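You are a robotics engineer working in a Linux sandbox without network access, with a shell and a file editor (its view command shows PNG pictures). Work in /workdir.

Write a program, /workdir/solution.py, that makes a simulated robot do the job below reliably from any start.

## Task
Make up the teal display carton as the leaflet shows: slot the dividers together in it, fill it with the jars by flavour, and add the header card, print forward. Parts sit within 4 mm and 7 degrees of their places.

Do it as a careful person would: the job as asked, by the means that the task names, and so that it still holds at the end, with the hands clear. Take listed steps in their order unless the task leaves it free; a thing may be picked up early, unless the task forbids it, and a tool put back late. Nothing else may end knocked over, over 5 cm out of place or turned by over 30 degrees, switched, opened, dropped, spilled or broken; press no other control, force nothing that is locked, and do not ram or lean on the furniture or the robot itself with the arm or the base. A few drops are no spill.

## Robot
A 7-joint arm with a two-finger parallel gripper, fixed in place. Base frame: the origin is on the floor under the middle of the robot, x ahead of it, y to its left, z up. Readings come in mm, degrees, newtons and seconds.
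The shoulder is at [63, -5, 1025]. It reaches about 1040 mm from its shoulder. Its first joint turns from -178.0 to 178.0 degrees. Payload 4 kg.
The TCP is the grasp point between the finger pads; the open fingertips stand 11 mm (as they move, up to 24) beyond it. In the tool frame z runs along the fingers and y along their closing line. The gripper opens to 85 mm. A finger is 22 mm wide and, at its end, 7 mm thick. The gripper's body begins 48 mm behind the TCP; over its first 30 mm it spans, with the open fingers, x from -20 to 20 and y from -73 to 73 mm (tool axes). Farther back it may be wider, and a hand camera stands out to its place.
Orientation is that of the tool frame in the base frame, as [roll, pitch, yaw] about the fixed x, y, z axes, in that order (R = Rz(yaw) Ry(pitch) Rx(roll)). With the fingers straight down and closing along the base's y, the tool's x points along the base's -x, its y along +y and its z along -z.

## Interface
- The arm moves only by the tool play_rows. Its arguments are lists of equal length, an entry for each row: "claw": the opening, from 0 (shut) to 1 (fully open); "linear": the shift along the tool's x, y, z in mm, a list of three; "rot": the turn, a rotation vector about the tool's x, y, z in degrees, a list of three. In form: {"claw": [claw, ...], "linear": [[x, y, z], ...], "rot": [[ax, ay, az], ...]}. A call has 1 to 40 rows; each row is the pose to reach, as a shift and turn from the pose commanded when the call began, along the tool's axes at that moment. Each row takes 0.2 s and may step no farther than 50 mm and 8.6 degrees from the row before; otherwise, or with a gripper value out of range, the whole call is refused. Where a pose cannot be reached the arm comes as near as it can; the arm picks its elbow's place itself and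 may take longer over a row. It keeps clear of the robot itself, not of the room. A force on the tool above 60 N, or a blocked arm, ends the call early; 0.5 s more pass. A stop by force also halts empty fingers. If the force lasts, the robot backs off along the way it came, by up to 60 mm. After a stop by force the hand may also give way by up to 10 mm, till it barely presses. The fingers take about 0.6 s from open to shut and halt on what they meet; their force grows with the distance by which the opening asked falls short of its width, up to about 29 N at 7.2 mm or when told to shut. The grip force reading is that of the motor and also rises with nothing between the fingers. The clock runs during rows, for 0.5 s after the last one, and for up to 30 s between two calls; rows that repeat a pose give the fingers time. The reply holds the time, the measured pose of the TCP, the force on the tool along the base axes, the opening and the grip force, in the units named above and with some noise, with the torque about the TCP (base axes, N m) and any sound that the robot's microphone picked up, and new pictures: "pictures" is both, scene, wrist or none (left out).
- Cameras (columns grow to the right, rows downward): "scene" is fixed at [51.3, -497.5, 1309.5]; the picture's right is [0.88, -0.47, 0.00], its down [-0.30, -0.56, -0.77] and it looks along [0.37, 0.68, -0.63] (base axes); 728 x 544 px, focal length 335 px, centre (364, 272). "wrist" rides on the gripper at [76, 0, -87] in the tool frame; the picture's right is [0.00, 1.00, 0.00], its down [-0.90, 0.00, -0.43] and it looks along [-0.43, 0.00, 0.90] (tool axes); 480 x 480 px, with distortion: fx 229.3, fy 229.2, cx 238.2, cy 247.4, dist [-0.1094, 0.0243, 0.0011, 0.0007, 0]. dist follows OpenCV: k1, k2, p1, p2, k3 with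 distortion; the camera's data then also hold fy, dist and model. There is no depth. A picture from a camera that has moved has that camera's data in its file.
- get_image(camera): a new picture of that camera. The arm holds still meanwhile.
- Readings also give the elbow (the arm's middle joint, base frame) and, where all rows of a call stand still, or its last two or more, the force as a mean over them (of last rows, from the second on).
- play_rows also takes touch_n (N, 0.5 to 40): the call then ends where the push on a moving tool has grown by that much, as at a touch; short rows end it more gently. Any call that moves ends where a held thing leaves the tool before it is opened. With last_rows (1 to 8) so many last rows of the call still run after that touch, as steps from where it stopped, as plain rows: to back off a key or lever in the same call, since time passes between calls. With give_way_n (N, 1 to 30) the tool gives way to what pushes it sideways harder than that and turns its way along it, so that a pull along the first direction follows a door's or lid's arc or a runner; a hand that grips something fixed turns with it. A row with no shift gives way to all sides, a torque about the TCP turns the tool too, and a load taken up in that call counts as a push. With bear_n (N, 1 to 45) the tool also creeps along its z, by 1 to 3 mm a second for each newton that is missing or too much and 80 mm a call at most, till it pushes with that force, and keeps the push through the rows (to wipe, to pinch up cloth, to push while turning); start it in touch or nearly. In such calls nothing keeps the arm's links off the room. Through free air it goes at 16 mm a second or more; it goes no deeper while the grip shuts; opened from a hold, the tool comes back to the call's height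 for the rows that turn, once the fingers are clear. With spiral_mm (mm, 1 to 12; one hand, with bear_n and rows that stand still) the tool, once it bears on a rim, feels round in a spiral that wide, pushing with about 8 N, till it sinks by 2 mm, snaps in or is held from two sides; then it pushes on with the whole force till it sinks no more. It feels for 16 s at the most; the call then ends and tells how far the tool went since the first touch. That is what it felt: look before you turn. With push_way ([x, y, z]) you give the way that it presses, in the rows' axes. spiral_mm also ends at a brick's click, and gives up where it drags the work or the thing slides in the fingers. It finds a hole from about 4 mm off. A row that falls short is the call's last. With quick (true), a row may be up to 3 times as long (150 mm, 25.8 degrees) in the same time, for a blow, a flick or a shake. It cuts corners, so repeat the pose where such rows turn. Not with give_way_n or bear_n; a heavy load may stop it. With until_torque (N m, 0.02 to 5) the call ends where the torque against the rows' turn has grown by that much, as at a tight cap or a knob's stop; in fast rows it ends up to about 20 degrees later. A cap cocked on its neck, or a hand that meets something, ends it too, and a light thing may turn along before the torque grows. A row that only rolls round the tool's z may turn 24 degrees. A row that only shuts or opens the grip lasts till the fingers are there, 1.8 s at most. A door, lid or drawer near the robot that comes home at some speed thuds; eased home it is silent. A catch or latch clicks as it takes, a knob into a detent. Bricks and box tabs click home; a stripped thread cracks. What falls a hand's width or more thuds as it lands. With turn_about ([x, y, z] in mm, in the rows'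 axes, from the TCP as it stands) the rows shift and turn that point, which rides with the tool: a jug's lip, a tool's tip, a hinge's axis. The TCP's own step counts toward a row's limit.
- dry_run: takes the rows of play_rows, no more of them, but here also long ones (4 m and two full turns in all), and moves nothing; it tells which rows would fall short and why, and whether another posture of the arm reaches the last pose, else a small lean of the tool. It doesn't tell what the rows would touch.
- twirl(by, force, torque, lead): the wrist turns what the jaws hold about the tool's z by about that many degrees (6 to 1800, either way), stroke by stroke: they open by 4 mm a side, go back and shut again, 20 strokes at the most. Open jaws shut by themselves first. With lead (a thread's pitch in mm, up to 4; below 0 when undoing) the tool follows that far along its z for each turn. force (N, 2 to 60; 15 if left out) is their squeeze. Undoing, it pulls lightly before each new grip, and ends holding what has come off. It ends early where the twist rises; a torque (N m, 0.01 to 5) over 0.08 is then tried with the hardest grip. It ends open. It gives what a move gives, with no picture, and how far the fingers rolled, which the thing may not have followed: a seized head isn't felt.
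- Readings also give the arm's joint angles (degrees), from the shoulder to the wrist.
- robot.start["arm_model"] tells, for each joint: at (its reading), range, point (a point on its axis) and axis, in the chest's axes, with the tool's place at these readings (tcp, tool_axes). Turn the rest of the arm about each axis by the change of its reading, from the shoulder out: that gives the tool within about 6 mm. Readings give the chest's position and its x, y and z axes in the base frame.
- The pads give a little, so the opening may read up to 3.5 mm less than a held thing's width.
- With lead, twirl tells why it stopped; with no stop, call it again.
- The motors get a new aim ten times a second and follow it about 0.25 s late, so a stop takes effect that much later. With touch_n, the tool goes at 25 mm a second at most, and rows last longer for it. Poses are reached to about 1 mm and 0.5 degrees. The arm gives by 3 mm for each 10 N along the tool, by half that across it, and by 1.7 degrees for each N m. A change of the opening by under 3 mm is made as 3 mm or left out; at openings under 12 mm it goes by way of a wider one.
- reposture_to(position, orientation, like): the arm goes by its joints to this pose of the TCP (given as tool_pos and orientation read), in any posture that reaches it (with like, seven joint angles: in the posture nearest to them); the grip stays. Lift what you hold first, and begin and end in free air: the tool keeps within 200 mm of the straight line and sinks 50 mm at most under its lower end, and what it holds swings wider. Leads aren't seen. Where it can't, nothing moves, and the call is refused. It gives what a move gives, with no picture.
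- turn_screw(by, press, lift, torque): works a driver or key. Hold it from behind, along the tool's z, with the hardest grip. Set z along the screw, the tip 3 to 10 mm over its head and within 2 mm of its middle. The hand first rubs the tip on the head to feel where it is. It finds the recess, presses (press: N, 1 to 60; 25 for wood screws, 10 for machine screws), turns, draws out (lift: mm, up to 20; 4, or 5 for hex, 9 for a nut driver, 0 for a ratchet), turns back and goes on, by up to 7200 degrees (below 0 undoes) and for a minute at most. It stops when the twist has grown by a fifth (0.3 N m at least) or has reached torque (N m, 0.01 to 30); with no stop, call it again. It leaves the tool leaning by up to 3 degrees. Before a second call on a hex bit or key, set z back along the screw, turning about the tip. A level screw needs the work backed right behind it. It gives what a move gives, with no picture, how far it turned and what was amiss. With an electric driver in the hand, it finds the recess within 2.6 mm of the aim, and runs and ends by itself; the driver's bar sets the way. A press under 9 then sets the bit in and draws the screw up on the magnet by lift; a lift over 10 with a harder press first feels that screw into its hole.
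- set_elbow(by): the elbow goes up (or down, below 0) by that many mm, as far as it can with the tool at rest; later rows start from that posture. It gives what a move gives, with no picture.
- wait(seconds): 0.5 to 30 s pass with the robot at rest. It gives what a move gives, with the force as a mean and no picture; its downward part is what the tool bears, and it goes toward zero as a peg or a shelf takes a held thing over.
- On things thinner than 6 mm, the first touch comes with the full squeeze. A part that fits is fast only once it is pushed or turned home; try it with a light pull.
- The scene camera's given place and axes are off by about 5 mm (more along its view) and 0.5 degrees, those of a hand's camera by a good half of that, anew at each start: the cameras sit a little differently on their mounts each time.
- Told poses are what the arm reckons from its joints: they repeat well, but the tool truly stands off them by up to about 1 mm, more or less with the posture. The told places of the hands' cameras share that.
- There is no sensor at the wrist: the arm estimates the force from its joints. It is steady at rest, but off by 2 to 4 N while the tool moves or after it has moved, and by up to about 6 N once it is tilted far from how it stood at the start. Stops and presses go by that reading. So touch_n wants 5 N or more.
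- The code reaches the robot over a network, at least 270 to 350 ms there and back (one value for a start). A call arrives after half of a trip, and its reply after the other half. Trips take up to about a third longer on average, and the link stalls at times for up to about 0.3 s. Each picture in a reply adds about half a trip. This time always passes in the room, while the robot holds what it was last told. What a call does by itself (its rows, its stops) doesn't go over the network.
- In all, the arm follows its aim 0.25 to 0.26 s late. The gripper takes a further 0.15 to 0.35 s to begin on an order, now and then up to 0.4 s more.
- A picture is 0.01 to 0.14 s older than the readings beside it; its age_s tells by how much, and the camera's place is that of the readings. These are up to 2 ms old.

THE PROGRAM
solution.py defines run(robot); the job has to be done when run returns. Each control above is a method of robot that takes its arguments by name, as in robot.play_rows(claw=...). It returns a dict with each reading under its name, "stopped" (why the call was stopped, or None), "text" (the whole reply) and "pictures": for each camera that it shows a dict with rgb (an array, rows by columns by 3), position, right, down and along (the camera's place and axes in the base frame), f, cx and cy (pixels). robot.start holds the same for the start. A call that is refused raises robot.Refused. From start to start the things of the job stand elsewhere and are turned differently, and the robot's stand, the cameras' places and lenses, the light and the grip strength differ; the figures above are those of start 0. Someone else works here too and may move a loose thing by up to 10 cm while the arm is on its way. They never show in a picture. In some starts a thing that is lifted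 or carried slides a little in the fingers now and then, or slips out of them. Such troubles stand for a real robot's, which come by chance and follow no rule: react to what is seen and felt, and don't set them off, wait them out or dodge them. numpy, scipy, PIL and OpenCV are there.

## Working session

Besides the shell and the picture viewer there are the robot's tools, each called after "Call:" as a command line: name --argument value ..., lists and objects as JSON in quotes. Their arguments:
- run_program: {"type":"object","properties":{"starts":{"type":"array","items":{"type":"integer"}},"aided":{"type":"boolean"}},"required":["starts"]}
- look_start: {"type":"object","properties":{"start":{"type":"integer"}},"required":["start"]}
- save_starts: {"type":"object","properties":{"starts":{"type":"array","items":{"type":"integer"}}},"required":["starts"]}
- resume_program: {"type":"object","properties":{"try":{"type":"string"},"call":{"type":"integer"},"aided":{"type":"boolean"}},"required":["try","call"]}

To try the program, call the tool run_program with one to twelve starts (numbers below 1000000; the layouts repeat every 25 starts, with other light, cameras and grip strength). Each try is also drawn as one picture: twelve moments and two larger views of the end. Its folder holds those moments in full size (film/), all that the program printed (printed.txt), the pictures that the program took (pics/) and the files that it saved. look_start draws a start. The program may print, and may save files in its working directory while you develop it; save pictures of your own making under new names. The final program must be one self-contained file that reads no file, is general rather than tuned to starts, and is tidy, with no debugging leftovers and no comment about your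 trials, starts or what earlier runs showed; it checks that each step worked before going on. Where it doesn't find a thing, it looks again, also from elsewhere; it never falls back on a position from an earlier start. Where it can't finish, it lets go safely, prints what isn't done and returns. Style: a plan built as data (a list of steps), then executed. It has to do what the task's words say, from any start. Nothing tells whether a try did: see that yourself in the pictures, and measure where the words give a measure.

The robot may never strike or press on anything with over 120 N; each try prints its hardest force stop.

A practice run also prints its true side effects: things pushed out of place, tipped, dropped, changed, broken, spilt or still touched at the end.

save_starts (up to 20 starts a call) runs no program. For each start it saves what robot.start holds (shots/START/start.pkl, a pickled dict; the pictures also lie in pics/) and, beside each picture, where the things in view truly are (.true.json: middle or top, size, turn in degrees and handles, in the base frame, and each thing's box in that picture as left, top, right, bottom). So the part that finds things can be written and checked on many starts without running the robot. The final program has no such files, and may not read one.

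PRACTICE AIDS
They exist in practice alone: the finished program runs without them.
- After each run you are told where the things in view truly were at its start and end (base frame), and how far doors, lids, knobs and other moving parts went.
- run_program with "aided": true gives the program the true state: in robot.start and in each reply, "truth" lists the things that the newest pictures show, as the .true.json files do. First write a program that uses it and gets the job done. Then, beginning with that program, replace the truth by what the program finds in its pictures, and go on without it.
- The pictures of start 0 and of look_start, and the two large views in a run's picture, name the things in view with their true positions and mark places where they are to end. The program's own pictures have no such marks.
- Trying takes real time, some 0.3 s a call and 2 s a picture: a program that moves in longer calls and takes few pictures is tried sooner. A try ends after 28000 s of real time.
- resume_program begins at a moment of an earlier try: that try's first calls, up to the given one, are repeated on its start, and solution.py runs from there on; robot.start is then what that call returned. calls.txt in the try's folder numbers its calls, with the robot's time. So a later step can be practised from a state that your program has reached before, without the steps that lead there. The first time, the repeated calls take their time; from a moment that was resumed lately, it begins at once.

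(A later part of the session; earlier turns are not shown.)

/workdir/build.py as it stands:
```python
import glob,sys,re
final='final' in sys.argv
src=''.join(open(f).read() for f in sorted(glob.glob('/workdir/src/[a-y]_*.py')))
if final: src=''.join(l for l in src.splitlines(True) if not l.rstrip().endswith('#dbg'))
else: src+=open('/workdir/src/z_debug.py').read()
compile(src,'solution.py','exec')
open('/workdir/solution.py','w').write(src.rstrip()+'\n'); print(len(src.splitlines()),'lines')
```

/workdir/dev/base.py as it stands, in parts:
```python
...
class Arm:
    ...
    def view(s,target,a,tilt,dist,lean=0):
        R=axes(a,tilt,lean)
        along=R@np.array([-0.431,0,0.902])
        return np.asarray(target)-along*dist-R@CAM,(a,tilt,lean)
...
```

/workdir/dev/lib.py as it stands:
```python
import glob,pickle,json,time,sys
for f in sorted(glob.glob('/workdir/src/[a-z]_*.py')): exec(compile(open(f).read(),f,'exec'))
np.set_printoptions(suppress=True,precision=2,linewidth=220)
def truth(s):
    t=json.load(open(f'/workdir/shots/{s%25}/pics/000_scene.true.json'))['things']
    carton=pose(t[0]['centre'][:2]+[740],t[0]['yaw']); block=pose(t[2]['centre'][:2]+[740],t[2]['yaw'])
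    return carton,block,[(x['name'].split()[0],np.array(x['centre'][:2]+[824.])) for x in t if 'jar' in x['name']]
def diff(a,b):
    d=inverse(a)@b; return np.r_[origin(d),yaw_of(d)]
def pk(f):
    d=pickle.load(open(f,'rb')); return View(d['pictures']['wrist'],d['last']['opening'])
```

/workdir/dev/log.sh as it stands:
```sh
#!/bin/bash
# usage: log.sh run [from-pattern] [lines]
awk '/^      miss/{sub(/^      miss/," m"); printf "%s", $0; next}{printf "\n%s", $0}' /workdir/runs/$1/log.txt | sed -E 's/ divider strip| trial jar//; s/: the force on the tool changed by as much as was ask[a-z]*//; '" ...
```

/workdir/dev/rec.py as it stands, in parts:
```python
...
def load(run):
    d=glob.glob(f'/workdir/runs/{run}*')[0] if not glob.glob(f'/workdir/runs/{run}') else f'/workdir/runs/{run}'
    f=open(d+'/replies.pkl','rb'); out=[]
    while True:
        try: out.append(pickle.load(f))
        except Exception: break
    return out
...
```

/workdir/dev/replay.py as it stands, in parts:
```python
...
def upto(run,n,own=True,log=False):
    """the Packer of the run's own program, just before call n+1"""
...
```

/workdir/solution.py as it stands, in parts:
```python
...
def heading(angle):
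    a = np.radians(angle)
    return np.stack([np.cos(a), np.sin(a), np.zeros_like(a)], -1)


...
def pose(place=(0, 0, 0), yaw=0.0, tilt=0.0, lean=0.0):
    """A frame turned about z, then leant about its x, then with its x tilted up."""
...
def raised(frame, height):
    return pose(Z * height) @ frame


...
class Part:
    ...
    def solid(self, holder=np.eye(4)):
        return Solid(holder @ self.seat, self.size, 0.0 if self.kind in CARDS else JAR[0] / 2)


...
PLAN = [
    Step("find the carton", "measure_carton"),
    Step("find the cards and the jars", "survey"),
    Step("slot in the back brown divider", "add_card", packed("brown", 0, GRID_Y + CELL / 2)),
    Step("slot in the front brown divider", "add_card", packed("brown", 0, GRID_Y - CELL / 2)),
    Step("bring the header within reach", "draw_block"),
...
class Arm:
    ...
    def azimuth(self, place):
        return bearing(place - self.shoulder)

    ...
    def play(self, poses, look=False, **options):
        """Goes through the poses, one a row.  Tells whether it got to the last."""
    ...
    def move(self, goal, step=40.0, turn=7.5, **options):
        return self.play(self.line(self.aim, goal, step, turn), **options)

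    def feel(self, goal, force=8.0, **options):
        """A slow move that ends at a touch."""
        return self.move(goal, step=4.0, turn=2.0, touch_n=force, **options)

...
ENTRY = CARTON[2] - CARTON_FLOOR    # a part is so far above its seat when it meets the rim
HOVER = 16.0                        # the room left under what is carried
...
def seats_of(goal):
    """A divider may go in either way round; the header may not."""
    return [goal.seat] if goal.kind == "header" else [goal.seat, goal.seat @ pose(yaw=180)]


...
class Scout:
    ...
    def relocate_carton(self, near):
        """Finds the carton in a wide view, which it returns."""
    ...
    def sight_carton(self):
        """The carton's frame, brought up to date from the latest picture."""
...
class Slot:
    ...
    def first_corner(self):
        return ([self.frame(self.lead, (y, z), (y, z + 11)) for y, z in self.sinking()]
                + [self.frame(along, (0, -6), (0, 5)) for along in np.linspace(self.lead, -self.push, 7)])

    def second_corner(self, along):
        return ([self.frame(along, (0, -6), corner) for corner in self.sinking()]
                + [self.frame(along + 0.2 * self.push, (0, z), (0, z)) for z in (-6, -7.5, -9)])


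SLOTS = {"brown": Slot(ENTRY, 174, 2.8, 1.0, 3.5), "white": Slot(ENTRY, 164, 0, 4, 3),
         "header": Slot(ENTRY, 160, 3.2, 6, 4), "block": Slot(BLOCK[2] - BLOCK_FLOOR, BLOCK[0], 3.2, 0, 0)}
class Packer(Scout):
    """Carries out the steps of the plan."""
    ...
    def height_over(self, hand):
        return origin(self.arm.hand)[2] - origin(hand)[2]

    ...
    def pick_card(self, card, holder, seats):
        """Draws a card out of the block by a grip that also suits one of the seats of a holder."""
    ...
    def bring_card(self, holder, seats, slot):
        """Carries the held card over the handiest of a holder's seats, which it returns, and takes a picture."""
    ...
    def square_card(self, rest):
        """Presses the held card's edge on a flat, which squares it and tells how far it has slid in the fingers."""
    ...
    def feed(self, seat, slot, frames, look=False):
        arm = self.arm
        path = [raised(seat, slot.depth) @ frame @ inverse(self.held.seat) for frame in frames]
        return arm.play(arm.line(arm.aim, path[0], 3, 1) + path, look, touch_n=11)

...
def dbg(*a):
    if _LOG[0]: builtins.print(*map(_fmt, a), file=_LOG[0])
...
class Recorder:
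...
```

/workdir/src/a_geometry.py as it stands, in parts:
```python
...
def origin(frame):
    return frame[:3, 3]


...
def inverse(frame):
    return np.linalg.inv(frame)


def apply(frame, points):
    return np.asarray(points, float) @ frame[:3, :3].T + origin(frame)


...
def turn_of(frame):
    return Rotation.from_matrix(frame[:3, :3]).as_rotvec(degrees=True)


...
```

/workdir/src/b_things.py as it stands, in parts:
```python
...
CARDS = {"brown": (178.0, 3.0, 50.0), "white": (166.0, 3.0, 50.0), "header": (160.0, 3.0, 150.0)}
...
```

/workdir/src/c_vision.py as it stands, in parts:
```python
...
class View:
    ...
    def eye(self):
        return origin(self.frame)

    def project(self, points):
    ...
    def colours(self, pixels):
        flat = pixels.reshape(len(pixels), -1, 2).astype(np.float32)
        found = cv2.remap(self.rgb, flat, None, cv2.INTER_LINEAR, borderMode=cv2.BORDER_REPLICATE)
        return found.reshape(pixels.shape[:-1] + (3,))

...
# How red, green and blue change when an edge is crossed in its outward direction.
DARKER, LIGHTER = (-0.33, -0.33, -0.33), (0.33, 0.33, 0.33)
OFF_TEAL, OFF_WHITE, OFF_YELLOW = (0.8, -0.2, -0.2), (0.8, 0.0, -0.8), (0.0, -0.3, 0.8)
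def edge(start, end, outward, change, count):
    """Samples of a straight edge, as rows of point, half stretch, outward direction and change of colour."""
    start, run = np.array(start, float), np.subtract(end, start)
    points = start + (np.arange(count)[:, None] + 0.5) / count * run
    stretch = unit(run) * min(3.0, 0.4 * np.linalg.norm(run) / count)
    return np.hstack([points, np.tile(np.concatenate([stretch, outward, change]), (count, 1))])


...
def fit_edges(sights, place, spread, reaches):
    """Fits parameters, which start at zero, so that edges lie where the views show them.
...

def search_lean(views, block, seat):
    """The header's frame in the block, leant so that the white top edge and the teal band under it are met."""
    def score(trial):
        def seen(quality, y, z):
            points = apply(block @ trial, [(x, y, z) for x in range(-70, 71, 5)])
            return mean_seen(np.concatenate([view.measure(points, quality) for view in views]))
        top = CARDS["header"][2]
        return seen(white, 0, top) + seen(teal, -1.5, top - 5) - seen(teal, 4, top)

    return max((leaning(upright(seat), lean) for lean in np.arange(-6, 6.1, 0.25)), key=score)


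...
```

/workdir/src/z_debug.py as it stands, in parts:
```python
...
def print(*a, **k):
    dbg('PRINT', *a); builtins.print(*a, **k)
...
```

View /workdir/runs/014_start8/film.png

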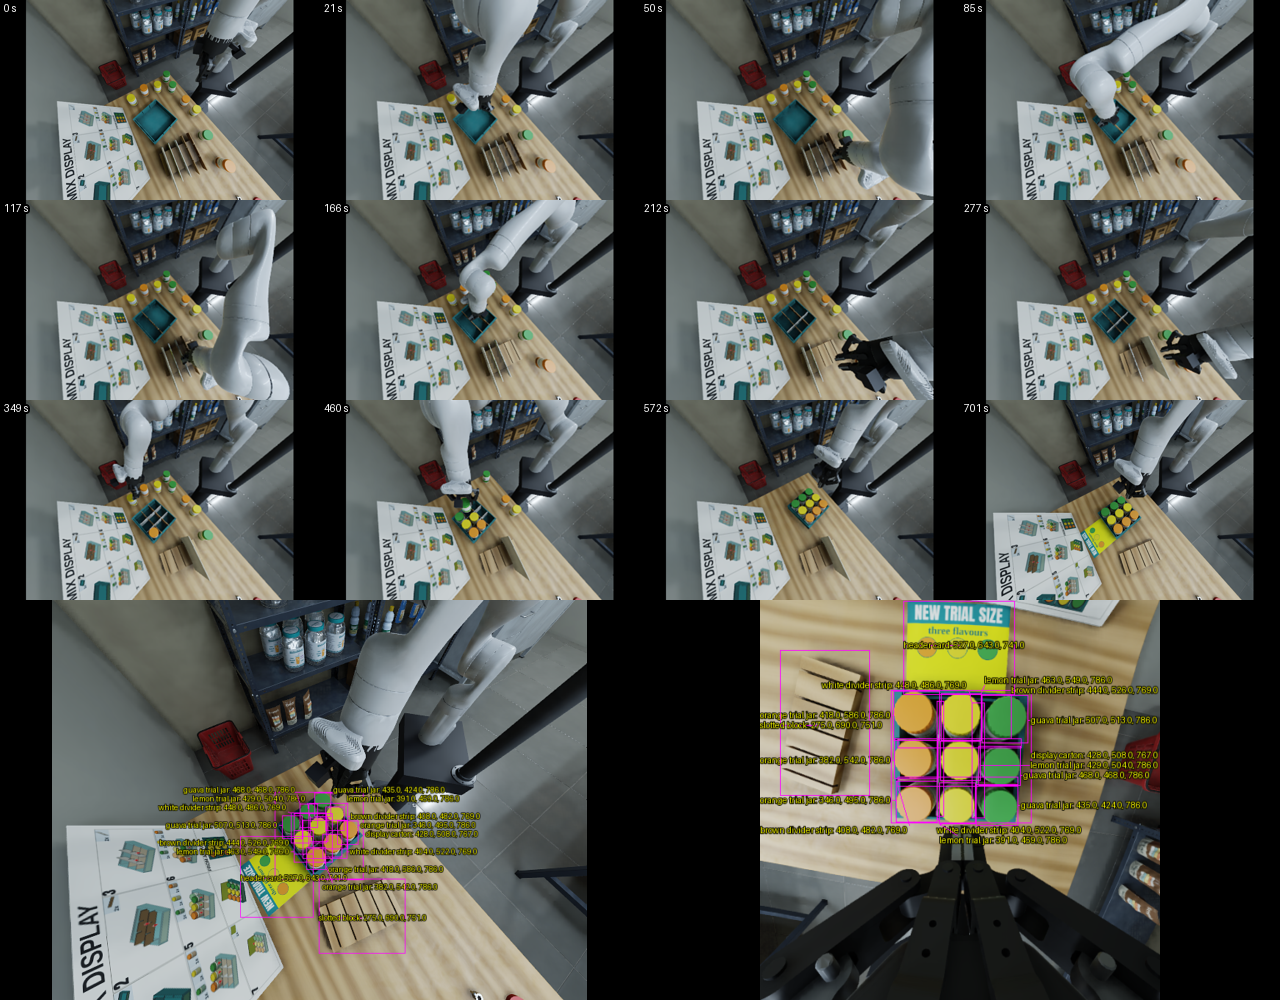

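```bash
cd /workdir && W=150 dev/log.sh 014_start15 "===== slot in the front" 75 | grep -v "TRUE \(white\|header\)" | sed -n '10,75p' | sed 's/ op 2.[0-9]*//; s/play_//; s/      TRUE/   /; s/\.0\b//g'
```

```text
  #34  5  t126 [696.9 55.8 824.9] F [-0.9 -0.8 -1.9]  
    brown (697, 55, 804) -130.00 0
  #35  15 P t130 [535.8 -151.2 855.9] F [-1.4 -0.1 -0.6]  
    brown (535, -152, 835) -123.00 0 m [0.29 0.06 -0.5] [0.2 0.1 -0.26]
HELD brown <535.6 -151.4 834.2|-122.8 0.1 -0.2>
sight_carton <564.4 -170.1 739.7|-121.7 -0 0> moved <-0 1.7 0|0.8 -0 0> 1.00
  #36  14 T t134 [533.5 -150.4 840.1] F [-2.3 -0.8 0.9] stopped in row 14 
    brown (533, -151, 819) -122.00 0 m [0.26 -0.38 7.7] [0.2 -0 0.01]
squared -0.30
  #37  2  t135 [533.3 -150.5 849.8] F [-1.8 -2.1 -1.6]  
    brown (533, -151, 829) -122.00 0 m [-0.19 0.12 -0.6] [-0.1 -0 -0.1]
  #38  40 T t144 [537.6 -151.5 843] F [-0.9 0.3 -0.8]  
    display carton (565, -169, 767) -123.00 0
    brown (586, -182, 769) -123.00 0
    brown (537, -153, 822) -122.00 4 m [-0.45 0.05 -0.62] [0.01 -0.12 -0.19]
  #39  24 TP t150 [539.8 -147.2 839] F [-2.3 0.1 -0.3]  
    display carton (565, -168, 767) -122.00 0
    brown (586, -181, 769) -122.00 0
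    brown (539, -149, 818) -122.00 4 m [-0.14 0.44 -0.5] [0.11 -0.02 -0.09]
sight_carton <565 -168.4 739.7|-121.6 -0 0> moved <-1.8 -0.4 -0|0.1 -0 0> 1.00
  #40  40 T t158 [537.7 -149.3 837.1] F [0.7 -1.1 3.4]  
    display carton (564, -168, 767) -122.00 0
    brown (585, -181, 769) -122.00 0
    brown (537, -150, 816) -122.00 2 m [-0.39 -0.6 1.17] [-0.61 0.59 0.3]
  #41  15 T t162 [538.6 -150.1 835.6] F [-0.7 2.7 7.7]  
    brown (538, -151, 814) -122.00 3 m [1.11 -0.47 4.5] [0 1.1 -0.28]
slot_in short 45.50
  #42 get_image P
    brown (538, -150, 813) -122.00 3
  #43  3  t164 [537.6 -151 850.9] F [-1.3 -1.1 -0.2]  
    brown (537, -151, 830) -122.00 2 m [-1.21 0.37 -5.22] [-0 -1.2 0.1]
PRINT Could not slot in the front brown divider: the brown card did not go in
  #44  8 P t167 [537 -150.8 856.3] F [-1.2 -0.8 0.5]  
    brown (537, -151, 835) -121.00 2 m [-0.02 0.53 0.2] [0 -0.1 0.42]
HELD brown <536.9 -151 834.9|-121.2 -0.1 0>
sight_carton <563.7 -169.1 739.7|-121.4 -0 0> moved <1.3 -0.7 0|0.2 -0 0> 1.00
  #45  16 T t171 [531.8 -150.3 840.1] F [-2 0.1 2.4] stopped in row 16 
    brown (531, -150, 819) -121.00 0 m [-0.84 0.01 8] [-0.1 -0.6 0.28]
squared -0.00
  #46  2  t172 [531.7 -149.8 849.6] F [-0.1 -1.4 -1]  
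    brown (531, -150, 828) -121.00 1 m [0.37 0.34 -0.51] [0.1 0.7 -0.1]
  #47  40 T t181 [539 -150.8 843.4] F [-1.6 -0.5 -0.3]  
    display carton (565, -168, 767) -123.00 0
    brown (587, -181, 769) -123.00 0
    brown (538, -152, 822) -122.00 5 m [0.55 -0.25 -0.3] [-0.08 0.38 -0.32]
  #48  25 TP t187 [538.8 -146.5 838.5] F [-0.5 0.1 -0.1]  
    display carton (564, -166, 767) -122.00 0
    brown (586, -179, 769) -122.00 0
    brown (538, -148, 818) -122.00 5 m [-0.35 0.51 -1.01] [-0.08 0.38 -0.32]
sight_carton <564.6 -166.8 739.7|-121.3 -0 0> moved <-2.5 -0.4 -0|0.1 -0 0> 1.00
  #49  40 T t196 [537 -147.3 836.1] F [-0.5 -1.4 0.4]  
    display carton (563, -166, 767) -122.00 0
    brown (584, -179, 769) -122.00 0
    brown (536, -148, 815) -122.00 3 m [0.77 -0.11 0.19] [-0.1 0.49 -0.06]
  #50  15 T t200 [537.5 -149.1 835.5] F [-0.7 2.4 8]  
    display carton (564, -167, 767) -122.00 0
    brown (585, -180, 769) -122.00 0
    brown (537, -150, 814) -122.00 3 m [1.18 -0.17 4.4] [0.1 1.2 -0.23]
slot_in short 45.40
  #51 get_image P
  #52  3  t202 [537 -150 851.4] F [-1.1 -1 -0.1]  
    display carton (563, -167, 767) -122.00 0
    brown (536, -150, 830) -121.00 2 m [-0.95 -0.05 -4.72] [-0 -1.1 0.2]
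PRINT Could not slot in the front brown divider: the brown card did not go in
```

```bash
cd /workdir && for s in 6 9; do W=150 dev/log.sh 014_start$s "===== slot in the front" 75 | grep -v "TRUE \(white\|header\)" | sed -n '/HELD/,/PRINT/p' | sed '/PRINT/q' | sed 's/ op 2.[0-9]*//; s/play_//; s/      TRUE/   /; s/\.0\b//g'; done
```

```text
HELD brown <635.9 -199.3 833.9|-123.3 -0 0.1>
sight_carton <607.3 -182.7 739.7|56.9 -0 0> moved <-1.5 0.3 0|0.3 -0 0> 0.99
  #35  15 T t133 [630.9 -198.6 841.2] F [-2.5 1.5 0.5] stopped in row 15 
    display carton (608, -183, 767) 57.00 0
    brown (631, -199, 819) -123.00 0 m [-0.41 -0.46 7.8] [-0.1 -0 -0.24]
squared -0.20
  #36  2  t134 [630.4 -197.8 850.8] F [-1 2.1 -2.3]  
    brown (630, -198, 828) -123.00 0 m [0.39 0.86 -0.6] [0 -0 -0]
  #37  40 T t143 [635.8 -198.2 845.5] F [-2.1 0.4 3]  
    display carton (606, -181, 767) 57.00 0
    brown (585, -167, 769) -123.00 0
    brown (635, -200, 823) -123.00 3 m [0.54 0.15 0.83] [0.29 -0.42 0.26]
  #38  24 TP t149 [637.6 -196.3 842.8] F [-4.7 -0.9 7.4]  
    display carton (607, -179, 769) 57.00 1
    brown (586, -166, 771) -123.00 1
    brown (637, -198, 821) -123.00 1 m [-1.47 -0.32 2.11] [0.08 -0.52 0.36]
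sight_carton <605.9 -178.1 739.7|56.5 -0 0> moved <3.1 3.7 0|-0.5 -0 0> 0.58
  #39  40 T t158 [633.1 -194.2 838.1] F [0.2 0.6 4.7]  
    display carton (606, -176, 767) 57.00 0
    brown (585, -162, 769) -123.00 0
    brown (633, -195, 816) -124.00 2 m [0.75 -0.41 1.02] [-0.21 -0.56 0.42]
  #40  16 T t162 [632.7 -196 834.9] F [-1.5 1 6.6]  
    display carton (605, -177, 767) 57.00 0
    brown (585, -163, 769) -123.00 0
    brown (632, -196, 813) -123.00 4 m [0.79 0.23 2.7] [-0.1 -0.7 0.15]
  #41  12 T t164 [632.3 -196.2 830.5] F [-1.2 1.2 0.9] op 3.30 stopped in row 4 
    brown (585, -163, 769) -124.00 0
    brown (632, -196, 808) -124.00 6 m [-0.39 0.45 42.8] [0.1 -0.1 0.25]
slot_in short 39.30
  #42 get_image P
    display carton (605, -177, 767) 56.00 0
  #43  3  t166 [632.2 -196.5 858.5] F [-1.1 1.7 -0.1] op 3.30  
    display carton (605, -178, 767) 56.00 0
    brown (585, -164, 769) -124.00 0
    brown (632, -197, 836) -124.00 5 m [-0.3 -0.08 1.3] [0.2 0.3 -0]
PRINT Could not slot in the front brown divider: the brown card did not go in
HELD brown <595.4 -126.5 834|-138.6 -0.1 -0.2>
sight_carton <616.9 -151.8 739.3|-138.3 -0 0> moved <0.3 0.8 -0|0.2 -0 0> 0.99
  #35  14 T t130 [592.8 -124.8 839.1] F [-0.4 0 4.6] stopped in row 14 
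    brown (593, -124, 819) -138.00 0 m [-0.18 -0.8 7.9] [0.2 -0.1 -0.26]
squared -0.10
  #36  2  t131 [592.3 -123.9 848.5] F [0.6 0.2 1.4]  
    brown (592, -123, 828) -138.00 0 m [0.22 1 -0.7] [0 -0 -0]
  #37  40 T t140 [596.7 -125.6 843.7] F [1.7 1.9 4.7]  
    display carton (615, -148, 767) -138.00 0
    brown (632, -166, 769) -138.00 0
    brown (596, -125, 823) -138.00 3 m [0.26 0.51 1.12] [-0.22 -0.22 0.24]
  #38  24 TP t146 [599.2 -123.1 840] F [-1 -2.3 6.3]  
    display carton (617, -146, 768) -138.00 1
    brown (633, -164, 770) -138.00 1
    brown (599, -123, 820) -138.00 1 m [-0.74 0.71 1.45] [-0.21 -0.02 0.14]
sight_carton <617.6 -146.9 739.3|-138.2 -0 0> moved <-3.7 -3.2 -0|0.1 -0 0> 0.91
  #39  40 T t155 [596.3 -121.7 838.2] F [2.4 -0.1 8.8] op 3.20  
    display carton (615, -144, 767) -138.00 0
    brown (632, -162, 769) -138.00 0
    brown (596, -121, 818) -138.00 0 m [0.78 -0.81 3.22] [-0.21 0.44 0.5]
  #40  16 T t159 [596.1 -122.2 837.6] F [0.5 2.3 16.7]  
    display carton (615, -144, 766) -138.00 0 m [2.05 0.25 7.5] [-0.1 0.2 0.12]
slot_in short 48.50
  #41 get_image P
  #42  2  t161 [594.3 -122.9 845.8] F [0.8 0.7 0.4]  
    brown (631, -162, 769) -138.00 0
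    brown (595, -122, 826) -138.00 0 m [-1.76 0.7 -9.31] [0.3 -0.1 0]
PRINT Could not slot in the front brown divider: the brown card did not go in
```

```bash
cd /workdir && python3 dev/rec.py 014_start15 4 3 39@180,0,300,300 42@180,0,300,300 014_start9:38@180,0,300,300 41@180,0,300,300
```

```text
(no output)
```

View /workdir/dev/m.png

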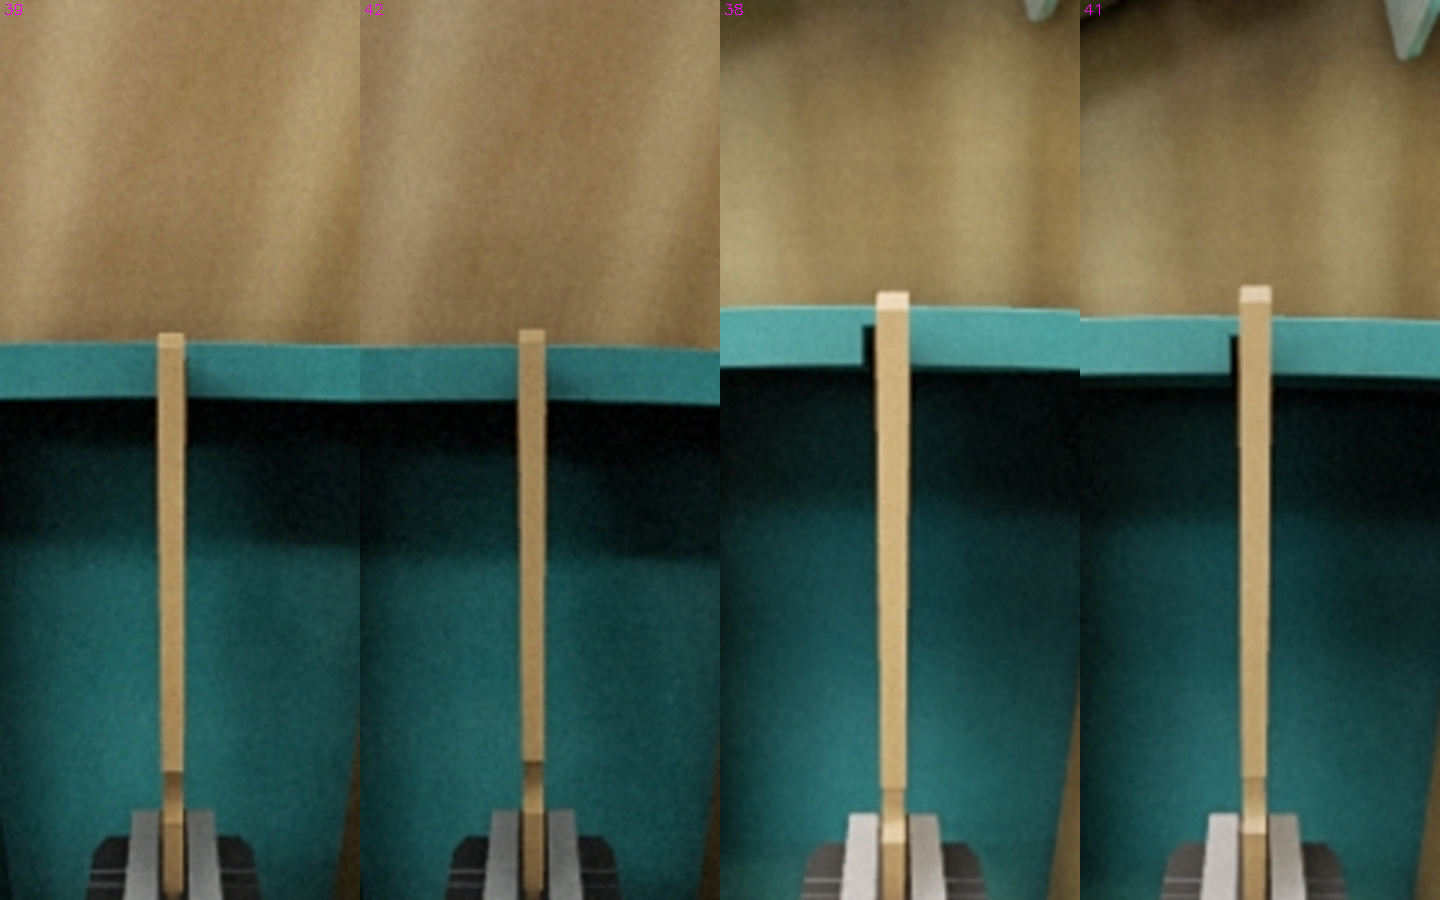

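```bash
cd /workdir/dev && cat > t7.py <<'E'
from replay import *
import re
# where does the held card's top edge appear relative to the model, and errors of the arm
def top_offset(view,frame,kind):
    L,T,H=CARDS[kind]; eye=apply(inverse(frame),view.eye); s=np.sign(eye[0])
    out=[]
    for x0,x1 in ((38,55),(62,80)):
        P=np.array([[(s*x,y,H) for y in np.arange(-5,5.01,0.1)] for x in np.linspace(x0,x1,15)])
        c=view.colours(view.project(apply(frame,P))).mean(0)[:,0]
        g=gaussian_filter1d(c,3,order=1); out.append((g.argmax()+g.argmin())/2*0.1-5)
    return s,eye[1],np.array(out)
for s in (15,5,4,2,6,7,8,9,11,14):
    run=f'014_start{s}'
    L=open(f'/workdir/runs/{run}/log.txt').read().split('===== slot in the front')[1].split('HELD')[0]
    n=int(re.findall(r'#(\d+)',L)[-1])
    p=upto(run,n)
    print(s,n,'cam side, eye y, top offsets',*top_offset(p.arm.view,p.arm.hand@p.held.seat,'brown'), 'corr',origin(p.arm.correction),turn_of(p.arm.correction))
R=rec.load('014_start15')
for n in range(35,44): print(n,R[n][2].get('ft_torque'),R[n][2].get('wrist_force'))
E
python3 t7.py
```

```text
15 35 cam side, eye y, top offsets -1.0 1.1027918468370217 [0.7  0.45] corr [ 0.63  0.2  -5.01] [-0.08  0.21 -0.43]
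5 33 cam side, eye y, top offsets -1.0 1.5904886672351495 [ 0.1  -0.05] corr [ 1.43  0.91 -3.49] [-0.51  0.13 -0.29]
4 34 cam side, eye y, top offsets -1.0 -1.5462322776657516 [-0.2  0. ] corr [-1.05  1.67  1.25] [0.01 0.05 0.62]
2 34 cam side, eye y, top offsets -1.0 0.48366968728339543 [ 0.   -0.25] corr [ 0.7   0.69 -1.82] [-0.19  0.34 -0.16]
6 34 cam side, eye y, top offsets -1.0 -3.310116866607359 [-0.25 -0.4 ] corr [-2.98 -1.35  3.17] [ 0.04  0.1  -0.36]
7 33 cam side, eye y, top offsets -1.0 -0.8388431494169666 [-0.6 -0.6] corr [0.04 2.05 1.14] [0.28 0.21 0.32]
8 33 cam side, eye y, top offsets -1.0 -1.5274289400920225 [0.25 0.15] corr [-1.75  0.72  0.05] [ 0.05 -0.03  0.38]
9 34 cam side, eye y, top offsets -1.0 0.49180069060003007 [0.25 0.25] corr [ 0.45 -0.43  2.63] [-0.08  0.08 -0.21]
11 34 cam side, eye y, top offsets -1.0 2.0010000551386042 [1. 1.] corr [ 1.82  0.84 -4.78] [-0.32  0.18  0.13]
14 34 cam side, eye y, top offsets -1.0 0.0701494663643416 [0.4 0.4] corr [-0.48 -0.82  5.31] [-0.15  0.22 -0.01]
35 [0.07, -0.35, -0.05] [-1.4, -0.1, -0.6]
36 [0.23, -0.35, 0.03] [-2.3, -0.8, 0.9]
37 [0.46, -0.31, -0.16] [-1.8, -2.1, -1.6]
38 [0.02, -0.3, -0.07] [-0.9, 0.3, -0.8]
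39 [0.05, -0.49, -0.01] [-2.3, 0.1, -0.3]
40 [-0.12, 0.12, 0.04] [0.7, -1.1, 3.4]
41 [-0.5, 0.26, -0.01] [-0.7, 2.7, 7.7]
42 None None
43 [0.16, -0.2, -0.12] [-1.3, -1.1, -0.2]
```

```bash
cd /workdir && python3 - <<'E'
def sub(f,a,b):
    s=open(f).read(); assert s.count(a)==1,(f,a,s.count(a)); open(f,'w').write(s.replace(a,b))
sub('src/c_vision.py','''def search_lean(''','''def fit_held_divider(view, card):
    """How a held divider's top edge is shifted sideways and turned from where it should be."""
    length, thick, top = card.size
    edges = np.vstack([edge((10 - length / 2, s * thick / 2, top), (length / 2 - 10, s * thick / 2, top),
                            s * Y, LESS_RED, 50) for s in (-1, 1)])
    (shift, turn), agreed, _ = fit_edges([(view, edges)], lambda v: [card.frame @ pose(Y * v[0], v[1])],
                                         np.array([1.0, 0.3]), (4, 2))
    dbg('held divider', shift, turn, agreed, _)  #dbg
    return pose(Y * shift, turn) if agreed[0] > 15 else pose()


def search_lean(''')
sub('src/c_vision.py','DARKER, LIGHTER = (-0.33, -0.33, -0.33), (0.33, 0.33, 0.33)','DARKER, LIGHTER, LESS_RED, LESS_TEAL = (-0.33, -0.33, -0.33), (0.33, 0.33, 0.33), (-1, 0, 0), (0, -0.4, -0.6)')
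E
python3 build.py; cat > dev/exp1.py <<'E'

def corners(sway, period, count):
    sink = list(zip(sway * np.sin(np.arange(count) * 2 * np.pi / period), np.linspace(2.5, -3.5, count)))
    class S(Slot):
        def sinking(self): return sink
    return S(ENTRY, 174, sway, 1.0, 2.0)

def leaned(phi, side):
    c, s = np.cos(np.radians(phi)), np.sin(np.radians(phi))
    def f(yA, zA, p):
        return pose((0, side * yA, zA), lean=-side * p) @ pose((0, -side * 1.5, 0))
    fr = [f(0.3, 6, phi), f(0.3, 6, phi), f(0.3, 3, phi), f(0.3, 1.5, phi), f(0.3, 0.5, phi), f(0.3, -0.5, phi)]
    fr += [f(y, z, phi) for y, z in np.linspace((0.3, -1), (2.5, -2.5), 6)]
    fr += [f(y, z, p) for y, z, p in np.linspace((2.5, -2.5, phi), (2.3, -5, 0), int(phi / 1.5))]
    return fr + [f(2.3, -7, 0), f(2.3, -9, 0)]

def run(robot):
    robot = Recorder(robot)
    p = Packer(robot); arm, bench = p.arm, p.bench
    for step in PLAN[:3]:
        for k in range(4):
            try: getattr(p, step.action)(step.part); break
            except Jam: pass
    goal = PLAN[3].part; slot0 = SLOTS['brown']
    p.pick_card(bench.stock[0], bench.carton, seats_of(goal))
    out = {}
    for off in (0, 0.8, -0.8, 0, -1.3, 1.3):
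        for name in ('level', 'c0', 'c14', 'c28', 'l12', 'l22'):
            local = p.bring_card(bench.carton, seats_of(goal), slot0)
            try:
                seat = p.sight_carton() @ local
            except Setback:
                p.relocate_carton(origin(bench.carton)); continue
            p.square_card(raised(seat, slot0.depth) @ pose((0, -4.5, 0)))
            arm.play([], look=True)
            before = p.sight_carton(); seat = before @ local @ pose(Y * off)
            p.held.seat = p.held.seat @ fit_held_divider(arm.view, p.held.solid(arm.hand))
            if name == 'level':
                p.feed(seat, slot0, [pose(Z * z) for z in (4, 4, 2, 0, -2, -4, -6, -9)])
            elif name[0] == 'c':
                slot = {'c0': corners(0, 6, 6), 'c14': corners(1.5, 6, 49), 'c28': corners(2.8, 10, 51)}[name]
                p.feed(seat, slot, slot.first_corner()) and p.feed(seat, slot, slot.second_corner(-1.3))
            else:
                side = -np.sign(seat[:3, 1] @ heading(arm.azimuth(origin(seat))))
                p.feed(seat, slot0, leaned(int(name[1:]), side))
            arm.feel(raised(arm.aim, -16), force=8)
            short = p.height_over(seat @ inverse(p.held.seat))
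            ok = short < 28
            dbg('RESULT', name, off, short)
            out.setdefault(name, []).append('+' if ok else '-')
            arm.move(raised(arm.aim, slot0.depth + HOVER - short + (0 if ok else 8)), step=5)
    print(*[f"{k} {''.join(v)}" for k, v in out.items()])
E
cat dev/exp1.py >> solution.py
```

```text
1483 lines
```

Call:
run_program --starts '[15,9,6,5,11]' --aided true

```text
start 15: the program crashed; ended at 152 s after 44 calls; force stops 0; side effects: dm long1 is still touched; picture: runs/015_start15/film.png
truly, at the start (base frame, mm): display carton middle [563.0, -170.0, 767.0], turned -124.0 degrees; brown divider strip middle [665.0, 82.0, 771.0], turned -130.0 degrees; white divider strip middle [728.0, 29.0, 771.0], turned -130.0 degrees; brown divider strip middle [696.0, 56.0, 771.0], turned -130.0 degrees; white divider strip middle [759.0, 3.0, 771.0], turned -130.0 degrees; header card middle [789.0, -22.0, 821.0], turned -130.0 degrees; orange trial jar middle [674.0, 201.0, 782.0], turned 178.0 degrees; orange trial jar middle [465.0, -16.0, 782.0], turned -53.0 degrees; orange trial jar middle [424.0, -263.0, 782.0], turned -54.0 degrees; lemon trial jar middle [492.0, 67.0, 782.0], turned -34.0 degrees; lemon trial jar middle [337.0, -179.0, 782.0], turned -163.0 degrees; lemon trial jar middle [514.0, -347.0, 782.0], turned 53.0 degrees; guava trial jar middle [590.0, 132.0, 782.0], turned 179.0 degrees; guava trial jar middle [384.0, -46.0, 782.0], turned -135.0 degrees; guava trial jar middle [301.0, -97.0, 782.0], turned -116.0 degrees; slotted block middle [730.0, 28.0, 751.0], turned -130.0 degrees
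truly, at the end (base frame, mm): display carton middle [564.0, -169.0, 767.0], turned -123.0 degrees; brown divider strip middle [584.0, -183.0, 769.0], turned -123.0 degrees; white divider strip middle [728.0, 29.0, 771.0], turned -130.0 degrees; brown divider strip middle [531.0, -152.0, 831.0], turned -122.0 degrees; white divider strip middle [759.0, 3.0, 771.0], turned -130.0 degrees; header card middle [789.0, -22.0, 821.0], turned -130.0 degrees; orange trial jar middle [465.0, -16.0, 782.0], turned -53.0 degrees; orange trial jar middle [424.0, -263.0, 782.0], turned -54.0 degrees; lemon trial jar middle [492.0, 67.0, 782.0], turned -34.0 degrees; lemon trial jar middle [337.0, -179.0, 782.0], turned -163.0 degrees; lemon trial jar middle [514.0, -347.0, 782.0], turned 53.0 degrees; guava trial jar middle [590.0, 132.0, 782.0], turned 179.0 degrees; guava trial jar middle [384.0, -46.0, 782.0], turned -135.0 degrees; guava trial jar middle [301.0, -97.0, 782.0], turned -116.0 degrees; slotted block middle [730.0, 28.0, 751.0], turned -130.0 degrees; drink mix display leaflet middle [801.0, -296.0, 873.0], turned -130.0 degrees
Traceback (most recent call last):
  File "solution.py", line 1517, in run
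    p.square_card(raised(seat, slot0.depth) @ pose((0, -4.5, 0)))
    ~~~~~~~~~~~~~^^^^^^^^^^^^^^^^^^^^^^^^^^^^^^^^^^^^^^^^^^^^^^^^
  File "solution.py", line 1272, in square_card
    raise Setback(f"there is nothing under the {self.held.name}")
<run_path>.Setback: there is nothing under the brown card

start 9: the program crashed; ended at 149 s after 43 calls; force stops 0; side effects: dm long1 is still touched; picture: runs/015_start9/film.png
truly, at the start (base frame, mm): display carton middle [614.0, -152.0, 767.0], turned -138.0 degrees; brown divider strip middle [692.0, 67.0, 771.0], turned -119.0 degrees; white divider strip middle [764.0, 28.0, 771.0], turned -119.0 degrees; brown divider strip middle [728.0, 47.0, 771.0], turned -119.0 degrees; white divider strip middle [800.0, 8.0, 771.0], turned -119.0 degrees; header card middle [834.0, -11.0, 821.0], turned -119.0 degrees; orange trial jar middle [692.0, 183.0, 782.0], turned -4.0 degrees; orange trial jar middle [454.0, -30.0, 782.0], turned 35.0 degrees; orange trial jar middle [493.0, -309.0, 782.0], turned 42.0 degrees; lemon trial jar middle [551.0, -5.0, 782.0], turned -29.0 degrees; lemon trial jar middle [391.0, -238.0, 782.0], turned 145.0 degrees; lemon trial jar middle [661.0, -325.0, 782.0], turned -137.0 degrees; guava trial jar middle [586.0, 70.0, 782.0], turned -36.0 degrees; guava trial jar middle [370.0, -123.0, 782.0], turned 20.0 degrees; guava trial jar middle [314.0, -196.0, 782.0], turned 155.0 degrees; slotted block middle [767.0, 26.0, 751.0], turned -119.0 degrees
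truly, at the end (base frame, mm): display carton middle [616.0, -148.0, 767.0], turned -139.0 degrees; brown divider strip middle [633.0, -166.0, 769.0], turned -139.0 degrees; white divider strip middle [765.0, 27.0, 771.0], turned -118.0 degrees; brown divider strip middle [589.0, -123.0, 829.0], turned -137.0 degrees; white divider strip middle [801.0, 8.0, 771.0], turned -118.0 degrees; header card middle [835.0, -11.0, 821.0], turned -118.0 degrees; orange trial jar middle [692.0, 183.0, 782.0], turned -4.0 degrees; orange trial jar middle [454.0, -30.0, 782.0], turned 35.0 degrees; orange trial jar middle [493.0, -309.0, 782.0], turned 42.0 degrees; lemon trial jar middle [551.0, -5.0, 782.0], turned -29.0 degrees; lemon trial jar middle [391.0, -238.0, 782.0], turned 145.0 degrees; lemon trial jar middle [661.0, -325.0, 782.0], turned -137.0 degrees; guava trial jar middle [586.0, 70.0, 782.0], turned -36.0 degrees; guava trial jar middle [370.0, -123.0, 782.0], turned 20.0 degrees; guava trial jar middle [314.0, -196.0, 782.0], turned 155.0 degrees; slotted block middle [767.0, 26.0, 751.0], turned -118.0 degrees
Traceback (most recent call last):
  File "solution.py", line 1517, in run
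    p.square_card(raised(seat, slot0.depth) @ pose((0, -4.5, 0)))
    ~~~~~~~~~~~~~^^^^^^^^^^^^^^^^^^^^^^^^^^^^^^^^^^^^^^^^^^^^^^^^
  File "solution.py", line 1272, in square_card
    raise Setback(f"there is nothing under the {self.held.name}")
<run_path>.Setback: there is nothing under the brown card

start 6: the program crashed; ended at 269 s after 78 calls; force stops 0; side effects: dm long1 is still touched; picture: runs/015_start6/film.png
truly, at the start (base frame, mm): display carton middle [607.0, -184.0, 767.0], turned 56.0 degrees; brown divider strip middle [700.0, 26.0, 771.0], turned -107.0 degrees; white divider strip middle [779.0, 3.0, 771.0], turned -107.0 degrees; brown divider strip middle [740.0, 14.0, 771.0], turned -107.0 degrees; white divider strip middle [818.0, -9.0, 771.0], turned -107.0 degrees; header card middle [856.0, -20.0, 821.0], turned -107.0 degrees; orange trial jar middle [707.0, 184.0, 782.0], turned 41.0 degrees; orange trial jar middle [466.0, -27.0, 782.0], turned -58.0 degrees; orange trial jar middle [422.0, -274.0, 782.0], turned 173.0 degrees; lemon trial jar middle [514.0, 38.0, 782.0], turned -142.0 degrees; lemon trial jar middle [295.0, -220.0, 782.0], turned 66.0 degrees; lemon trial jar middle [504.0, -349.0, 782.0], turned -147.0 degrees; guava trial jar middle [592.0, 104.0, 782.0], turned 103.0 degrees; guava trial jar middle [437.0, -119.0, 782.0], turned -57.0 degrees; guava trial jar middle [336.0, -153.0, 782.0], turned -35.0 degrees; slotted block middle [782.0, 2.0, 751.0], turned -107.0 degrees
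truly, at the end (base frame, mm): display carton middle [608.0, -180.0, 767.0], turned 59.0 degrees; brown divider strip middle [586.0, -167.0, 769.0], turned -121.0 degrees; white divider strip middle [780.0, 2.0, 771.0], turned -106.0 degrees; brown divider strip middle [629.0, -197.0, 830.0], turned -121.0 degrees; white divider strip middle [819.0, -9.0, 771.0], turned -106.0 degrees; header card middle [856.0, -20.0, 821.0], turned -106.0 degrees; orange trial jar middle [707.0, 184.0, 782.0], turned 41.0 degrees; orange trial jar middle [466.0, -27.0, 782.0], turned -58.0 degrees; orange trial jar middle [422.0, -274.0, 782.0], turned 173.0 degrees; lemon trial jar middle [514.0, 38.0, 782.0], turned -142.0 degrees; lemon trial jar middle [295.0, -220.0, 782.0], turned 66.0 degrees; lemon trial jar middle [504.0, -349.0, 782.0], turned -147.0 degrees; guava trial jar middle [592.0, 104.0, 782.0], turned 103.0 degrees; guava trial jar middle [437.0, -119.0, 782.0], turned -57.0 degrees; guava trial jar middle [336.0, -153.0, 782.0], turned -35.0 degrees; drink mix display leaflet middle [859.0, -259.0, 873.0], turned -138.0 degrees
Traceback (most recent call last):
  File "solution.py", line 1517, in run
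    p.square_card(raised(seat, slot0.depth) @ pose((0, -4.5, 0)))
    ~~~~~~~~~~~~~^^^^^^^^^^^^^^^^^^^^^^^^^^^^^^^^^^^^^^^^^^^^^^^^
  File "solution.py", line 1272, in square_card
    raise Setback(f"there is nothing under the {self.held.name}")
<run_path>.Setback: there is nothing under the brown card

start 5: the program crashed; ended at 353 s after 107 calls; force stops 0; side effects: dm long1 is still touched; picture: runs/015_start5/film.png
truly, at the start (base frame, mm): display carton middle [623.0, 327.0, 767.0], turned -44.0 degrees; brown divider strip middle [413.0, 461.0, 771.0], turned -39.0 degrees; white divider strip middle [465.0, 524.0, 771.0], turned -39.0 degrees; brown divider strip middle [439.0, 492.0, 771.0], turned -39.0 degrees; white divider strip middle [491.0, 556.0, 771.0], turned -39.0 degrees; header card middle [516.0, 586.0, 821.0], turned -39.0 degrees; orange trial jar middle [329.0, 604.0, 782.0], turned -29.0 degrees; orange trial jar middle [491.0, 220.0, 782.0], turned 22.0 degrees; orange trial jar middle [774.0, 232.0, 782.0], turned -145.0 degrees; lemon trial jar middle [425.0, 284.0, 782.0], turned 51.0 degrees; lemon trial jar middle [652.0, 159.0, 782.0], turned 45.0 degrees; lemon trial jar middle [840.0, 285.0, 782.0], turned 47.0 degrees; guava trial jar middle [344.0, 338.0, 782.0], turned 149.0 degrees; guava trial jar middle [562.0, 180.0, 782.0], turned 33.0 degrees; guava trial jar middle [626.0, 71.0, 782.0], turned -140.0 degrees; wing nut middle [205.0, 658.0, 749.0], turned -25.0 degrees
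truly, at the end (base frame, mm): display carton middle [618.0, 319.0, 767.0], turned -44.0 degrees; brown divider strip middle [635.0, 337.0, 769.0], turned 136.0 degrees; white divider strip middle [464.0, 523.0, 771.0], turned -39.0 degrees; brown divider strip middle [596.0, 301.0, 830.0], turned 136.0 degrees; white divider strip middle [490.0, 555.0, 771.0], turned -39.0 degrees; header card middle [515.0, 585.0, 821.0], turned -39.0 degrees; orange trial jar middle [329.0, 604.0, 782.0], turned -29.0 degrees; orange trial jar middle [491.0, 220.0, 782.0], turned 22.0 degrees; orange trial jar middle [774.0, 232.0, 782.0], turned -145.0 degrees; lemon trial jar middle [425.0, 284.0, 782.0], turned 51.0 degrees; lemon trial jar middle [652.0, 159.0, 782.0], turned 45.0 degrees; lemon trial jar middle [840.0, 285.0, 782.0], turned 47.0 degrees; guava trial jar middle [344.0, 338.0, 782.0], turned 149.0 degrees; guava trial jar middle [562.0, 180.0, 782.0], turned 33.0 degrees; guava trial jar middle [626.0, 71.0, 782.0], turned -140.0 degrees; slotted block middle [466.0, 525.0, 751.0], turned -39.0 degrees
Traceback (most recent call last):
  File "solution.py", line 1517, in run
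    p.square_card(raised(seat, slot0.depth) @ pose((0, -4.5, 0)))
    ~~~~~~~~~~~~~^^^^^^^^^^^^^^^^^^^^^^^^^^^^^^^^^^^^^^^^^^^^^^^^
  File "solution.py", line 1272, in square_card
    raise Setback(f"there is nothing under the {self.held.name}")
<run_path>.Setback: there is nothing under the brown card

start 11: the program crashed; ended at 148 s after 43 calls; force stops 0; side effects: dm long1 is still touched; picture: runs/015_start11/film.png
truly, at the start (base frame, mm): display carton middle [609.0, -184.0, 767.0], turned -138.0 degrees; brown divider strip middle [734.0, 3.0, 771.0], turned -144.0 degrees; white divider strip middle [782.0, -64.0, 771.0], turned -144.0 degrees; brown divider strip middle [758.0, -30.0, 771.0], turned -144.0 degrees; white divider strip middle [806.0, -97.0, 771.0], turned -144.0 degrees; header card middle [829.0, -129.0, 821.0], turned -144.0 degrees; orange trial jar middle [759.0, 116.0, 782.0], turned -62.0 degrees; orange trial jar middle [488.0, -42.0, 782.0], turned -50.0 degrees; orange trial jar middle [456.0, -329.0, 782.0], turned -43.0 degrees; lemon trial jar middle [526.0, 37.0, 782.0], turned -32.0 degrees; lemon trial jar middle [394.0, -281.0, 782.0], turned -67.0 degrees; lemon trial jar middle [535.0, -393.0, 782.0], turned 2.0 degrees; guava trial jar middle [637.0, 43.0, 782.0], turned -22.0 degrees; guava trial jar middle [350.0, -96.0, 782.0], turned -156.0 degrees; guava trial jar middle [306.0, -231.0, 782.0], turned 169.0 degrees
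truly, at the end (base frame, mm): display carton middle [611.0, -182.0, 767.0], turned -139.0 degrees; brown divider strip middle [628.0, -200.0, 769.0], turned -139.0 degrees; white divider strip middle [783.0, -65.0, 771.0], turned -144.0 degrees; brown divider strip middle [585.0, -157.0, 830.0], turned -138.0 degrees; white divider strip middle [807.0, -98.0, 771.0], turned -144.0 degrees; header card middle [831.0, -131.0, 821.0], turned -144.0 degrees; orange trial jar middle [488.0, -42.0, 782.0], turned -50.0 degrees; orange trial jar middle [456.0, -329.0, 782.0], turned -43.0 degrees; lemon trial jar middle [526.0, 37.0, 782.0], turned -32.0 degrees; lemon trial jar middle [394.0, -281.0, 782.0], turned -67.0 degrees; lemon trial jar middle [535.0, -393.0, 782.0], turned 2.0 degrees; guava trial jar middle [637.0, 43.0, 782.0], turned -22.0 degrees; guava trial jar middle [350.0, -96.0, 782.0], turned -156.0 degrees; guava trial jar middle [306.0, -231.0, 782.0], turned 169.0 degrees; slotted block middle [785.0, -67.0, 751.0], turned -144.0 degrees; drink mix display leaflet middle [857.0, -337.0, 873.0], turned -141.0 degrees
Traceback (most recent call last):
  File "solution.py", line 1517, in run
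    p.square_card(raised(seat, slot0.depth) @ pose((0, -4.5, 0)))
    ~~~~~~~~~~~~~^^^^^^^^^^^^^^^^^^^^^^^^^^^^^^^^^^^^^^^^^^^^^^^^
  File "solution.py", line 1272, in square_card
    raise Setback(f"there is nothing under the {self.held.name}")
<run_path>.Setback: there is nothing under the brown card
```

```bash
cd /workdir && for s in 15 9 6 5 11; do grep "RESULT\|held div" runs/015_start$s/log.txt | sed 's/RESULT//; s/held divider/|/' | tr '\n' ' '; echo; done; W=150 dev/log.sh 015_start11 "held divider" 22 | sed 's/ op 2.[0-9]*//; s/play_//; s/      TRUE/   /; s/\.0\b//g'
```

```text
| 0.20 0.22 [32] [32]  level 0 34.70 
| 0.21 0.02 [29] [30]  level 0 37.60 
| -0.08 0.10 [15] [30]  level 0 40.20 | 0.16 0.07 [14] [28]  c0 0 25.00 | 0.01 0.11 [15] [30]  c14 0 24.20 | 0.05 0.10 [15] [30]  c28 0 24.40 | 0.11 0.08 [19] [30]  l12 0 35.50 
| 0.33 0.11 [31] [32]  level 0 38.20 | 0.01 0.11 [31] [32]  c0 0 24.20 | -0.16 0.07 [31] [32]  c14 0 24.70 | 0.07 0.00 [30] [32]  c28 0 24.40 | 0.04 0.01 [30] [32]  l12 0 24.20 | 0.03 0.04 [30] [32]  l22 0 24.10 | 0.31 -0.02 [30] [32]  level 0.80 49.70 | -0.43 0.03 [30] [32]  c0 0.80 37.00 
| 1.28 -0.07 [34] [34]  level 0 34.90 
held divider 1.28 -0.07 [34] [34]
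  #38  11 T t137 [587.3 -160.6 830.8] F [0.6 0.6 4.2]  
    brown (627, -202, 769) -138.00 0
    brown (589, -159, 811) -138.00 5 m [0.27 0.14 0.57] [-0.13 0.3 -0.26]
  #39  4 T t139 [586.6 -160.8 824.1] F [-0.9 1.5 3.1] stopped in row 4 
    brown (626, -202, 769) -138.00 0
    brown (588, -159, 805) -138.00 10 m [0.68 0.43 9.77] [0.08 0.34 -0.31]
RESULT level 0 34.90
  #40  8  t141 [586.3 -161 863.1] F [0.5 1.9 0.8]  
    brown (626, -203, 769) -138.00 0
    brown (588, -159, 844) -138.00 9 m [-0.37 0.05 -0.06] [-0.39 -0.6 0.1]
  #41  4 P t143 [587.4 -161.4 855.6] F [0 2.2 1.7]  
    brown (589, -160, 836) -138.00 9 m [-0.21 -0.52 0.43] [0.13 -0.5 0.24]
HELD brown <589.8 -160.9 834.8|-137.7 -0.5 -0.1>
sight_carton <610 -185.8 739.4|-137.8 -0 0> moved <1.8 -0 0|0.1 -0 0> 1.00
  #42  16 T t147 [583 -158.3 831.4] F [0.8 0.9 1.1]  
    display carton (611, -182, 767) -139.00 0
    brown (628, -200, 769) -139.00 0
    brown (585, -157, 812) -138.00 9 m [0.4 0.19 0.15] [0.12 -0.5 0.15]
squared -7.80
  #43  2  t148 [582.9 -158.8 849.7] F [-0.8 1.5 0.5]  
    brown (584, -157, 830) -138.00 9 m [-0.03 -0.15 0.67] [0.09 -0.4 0.12]
```

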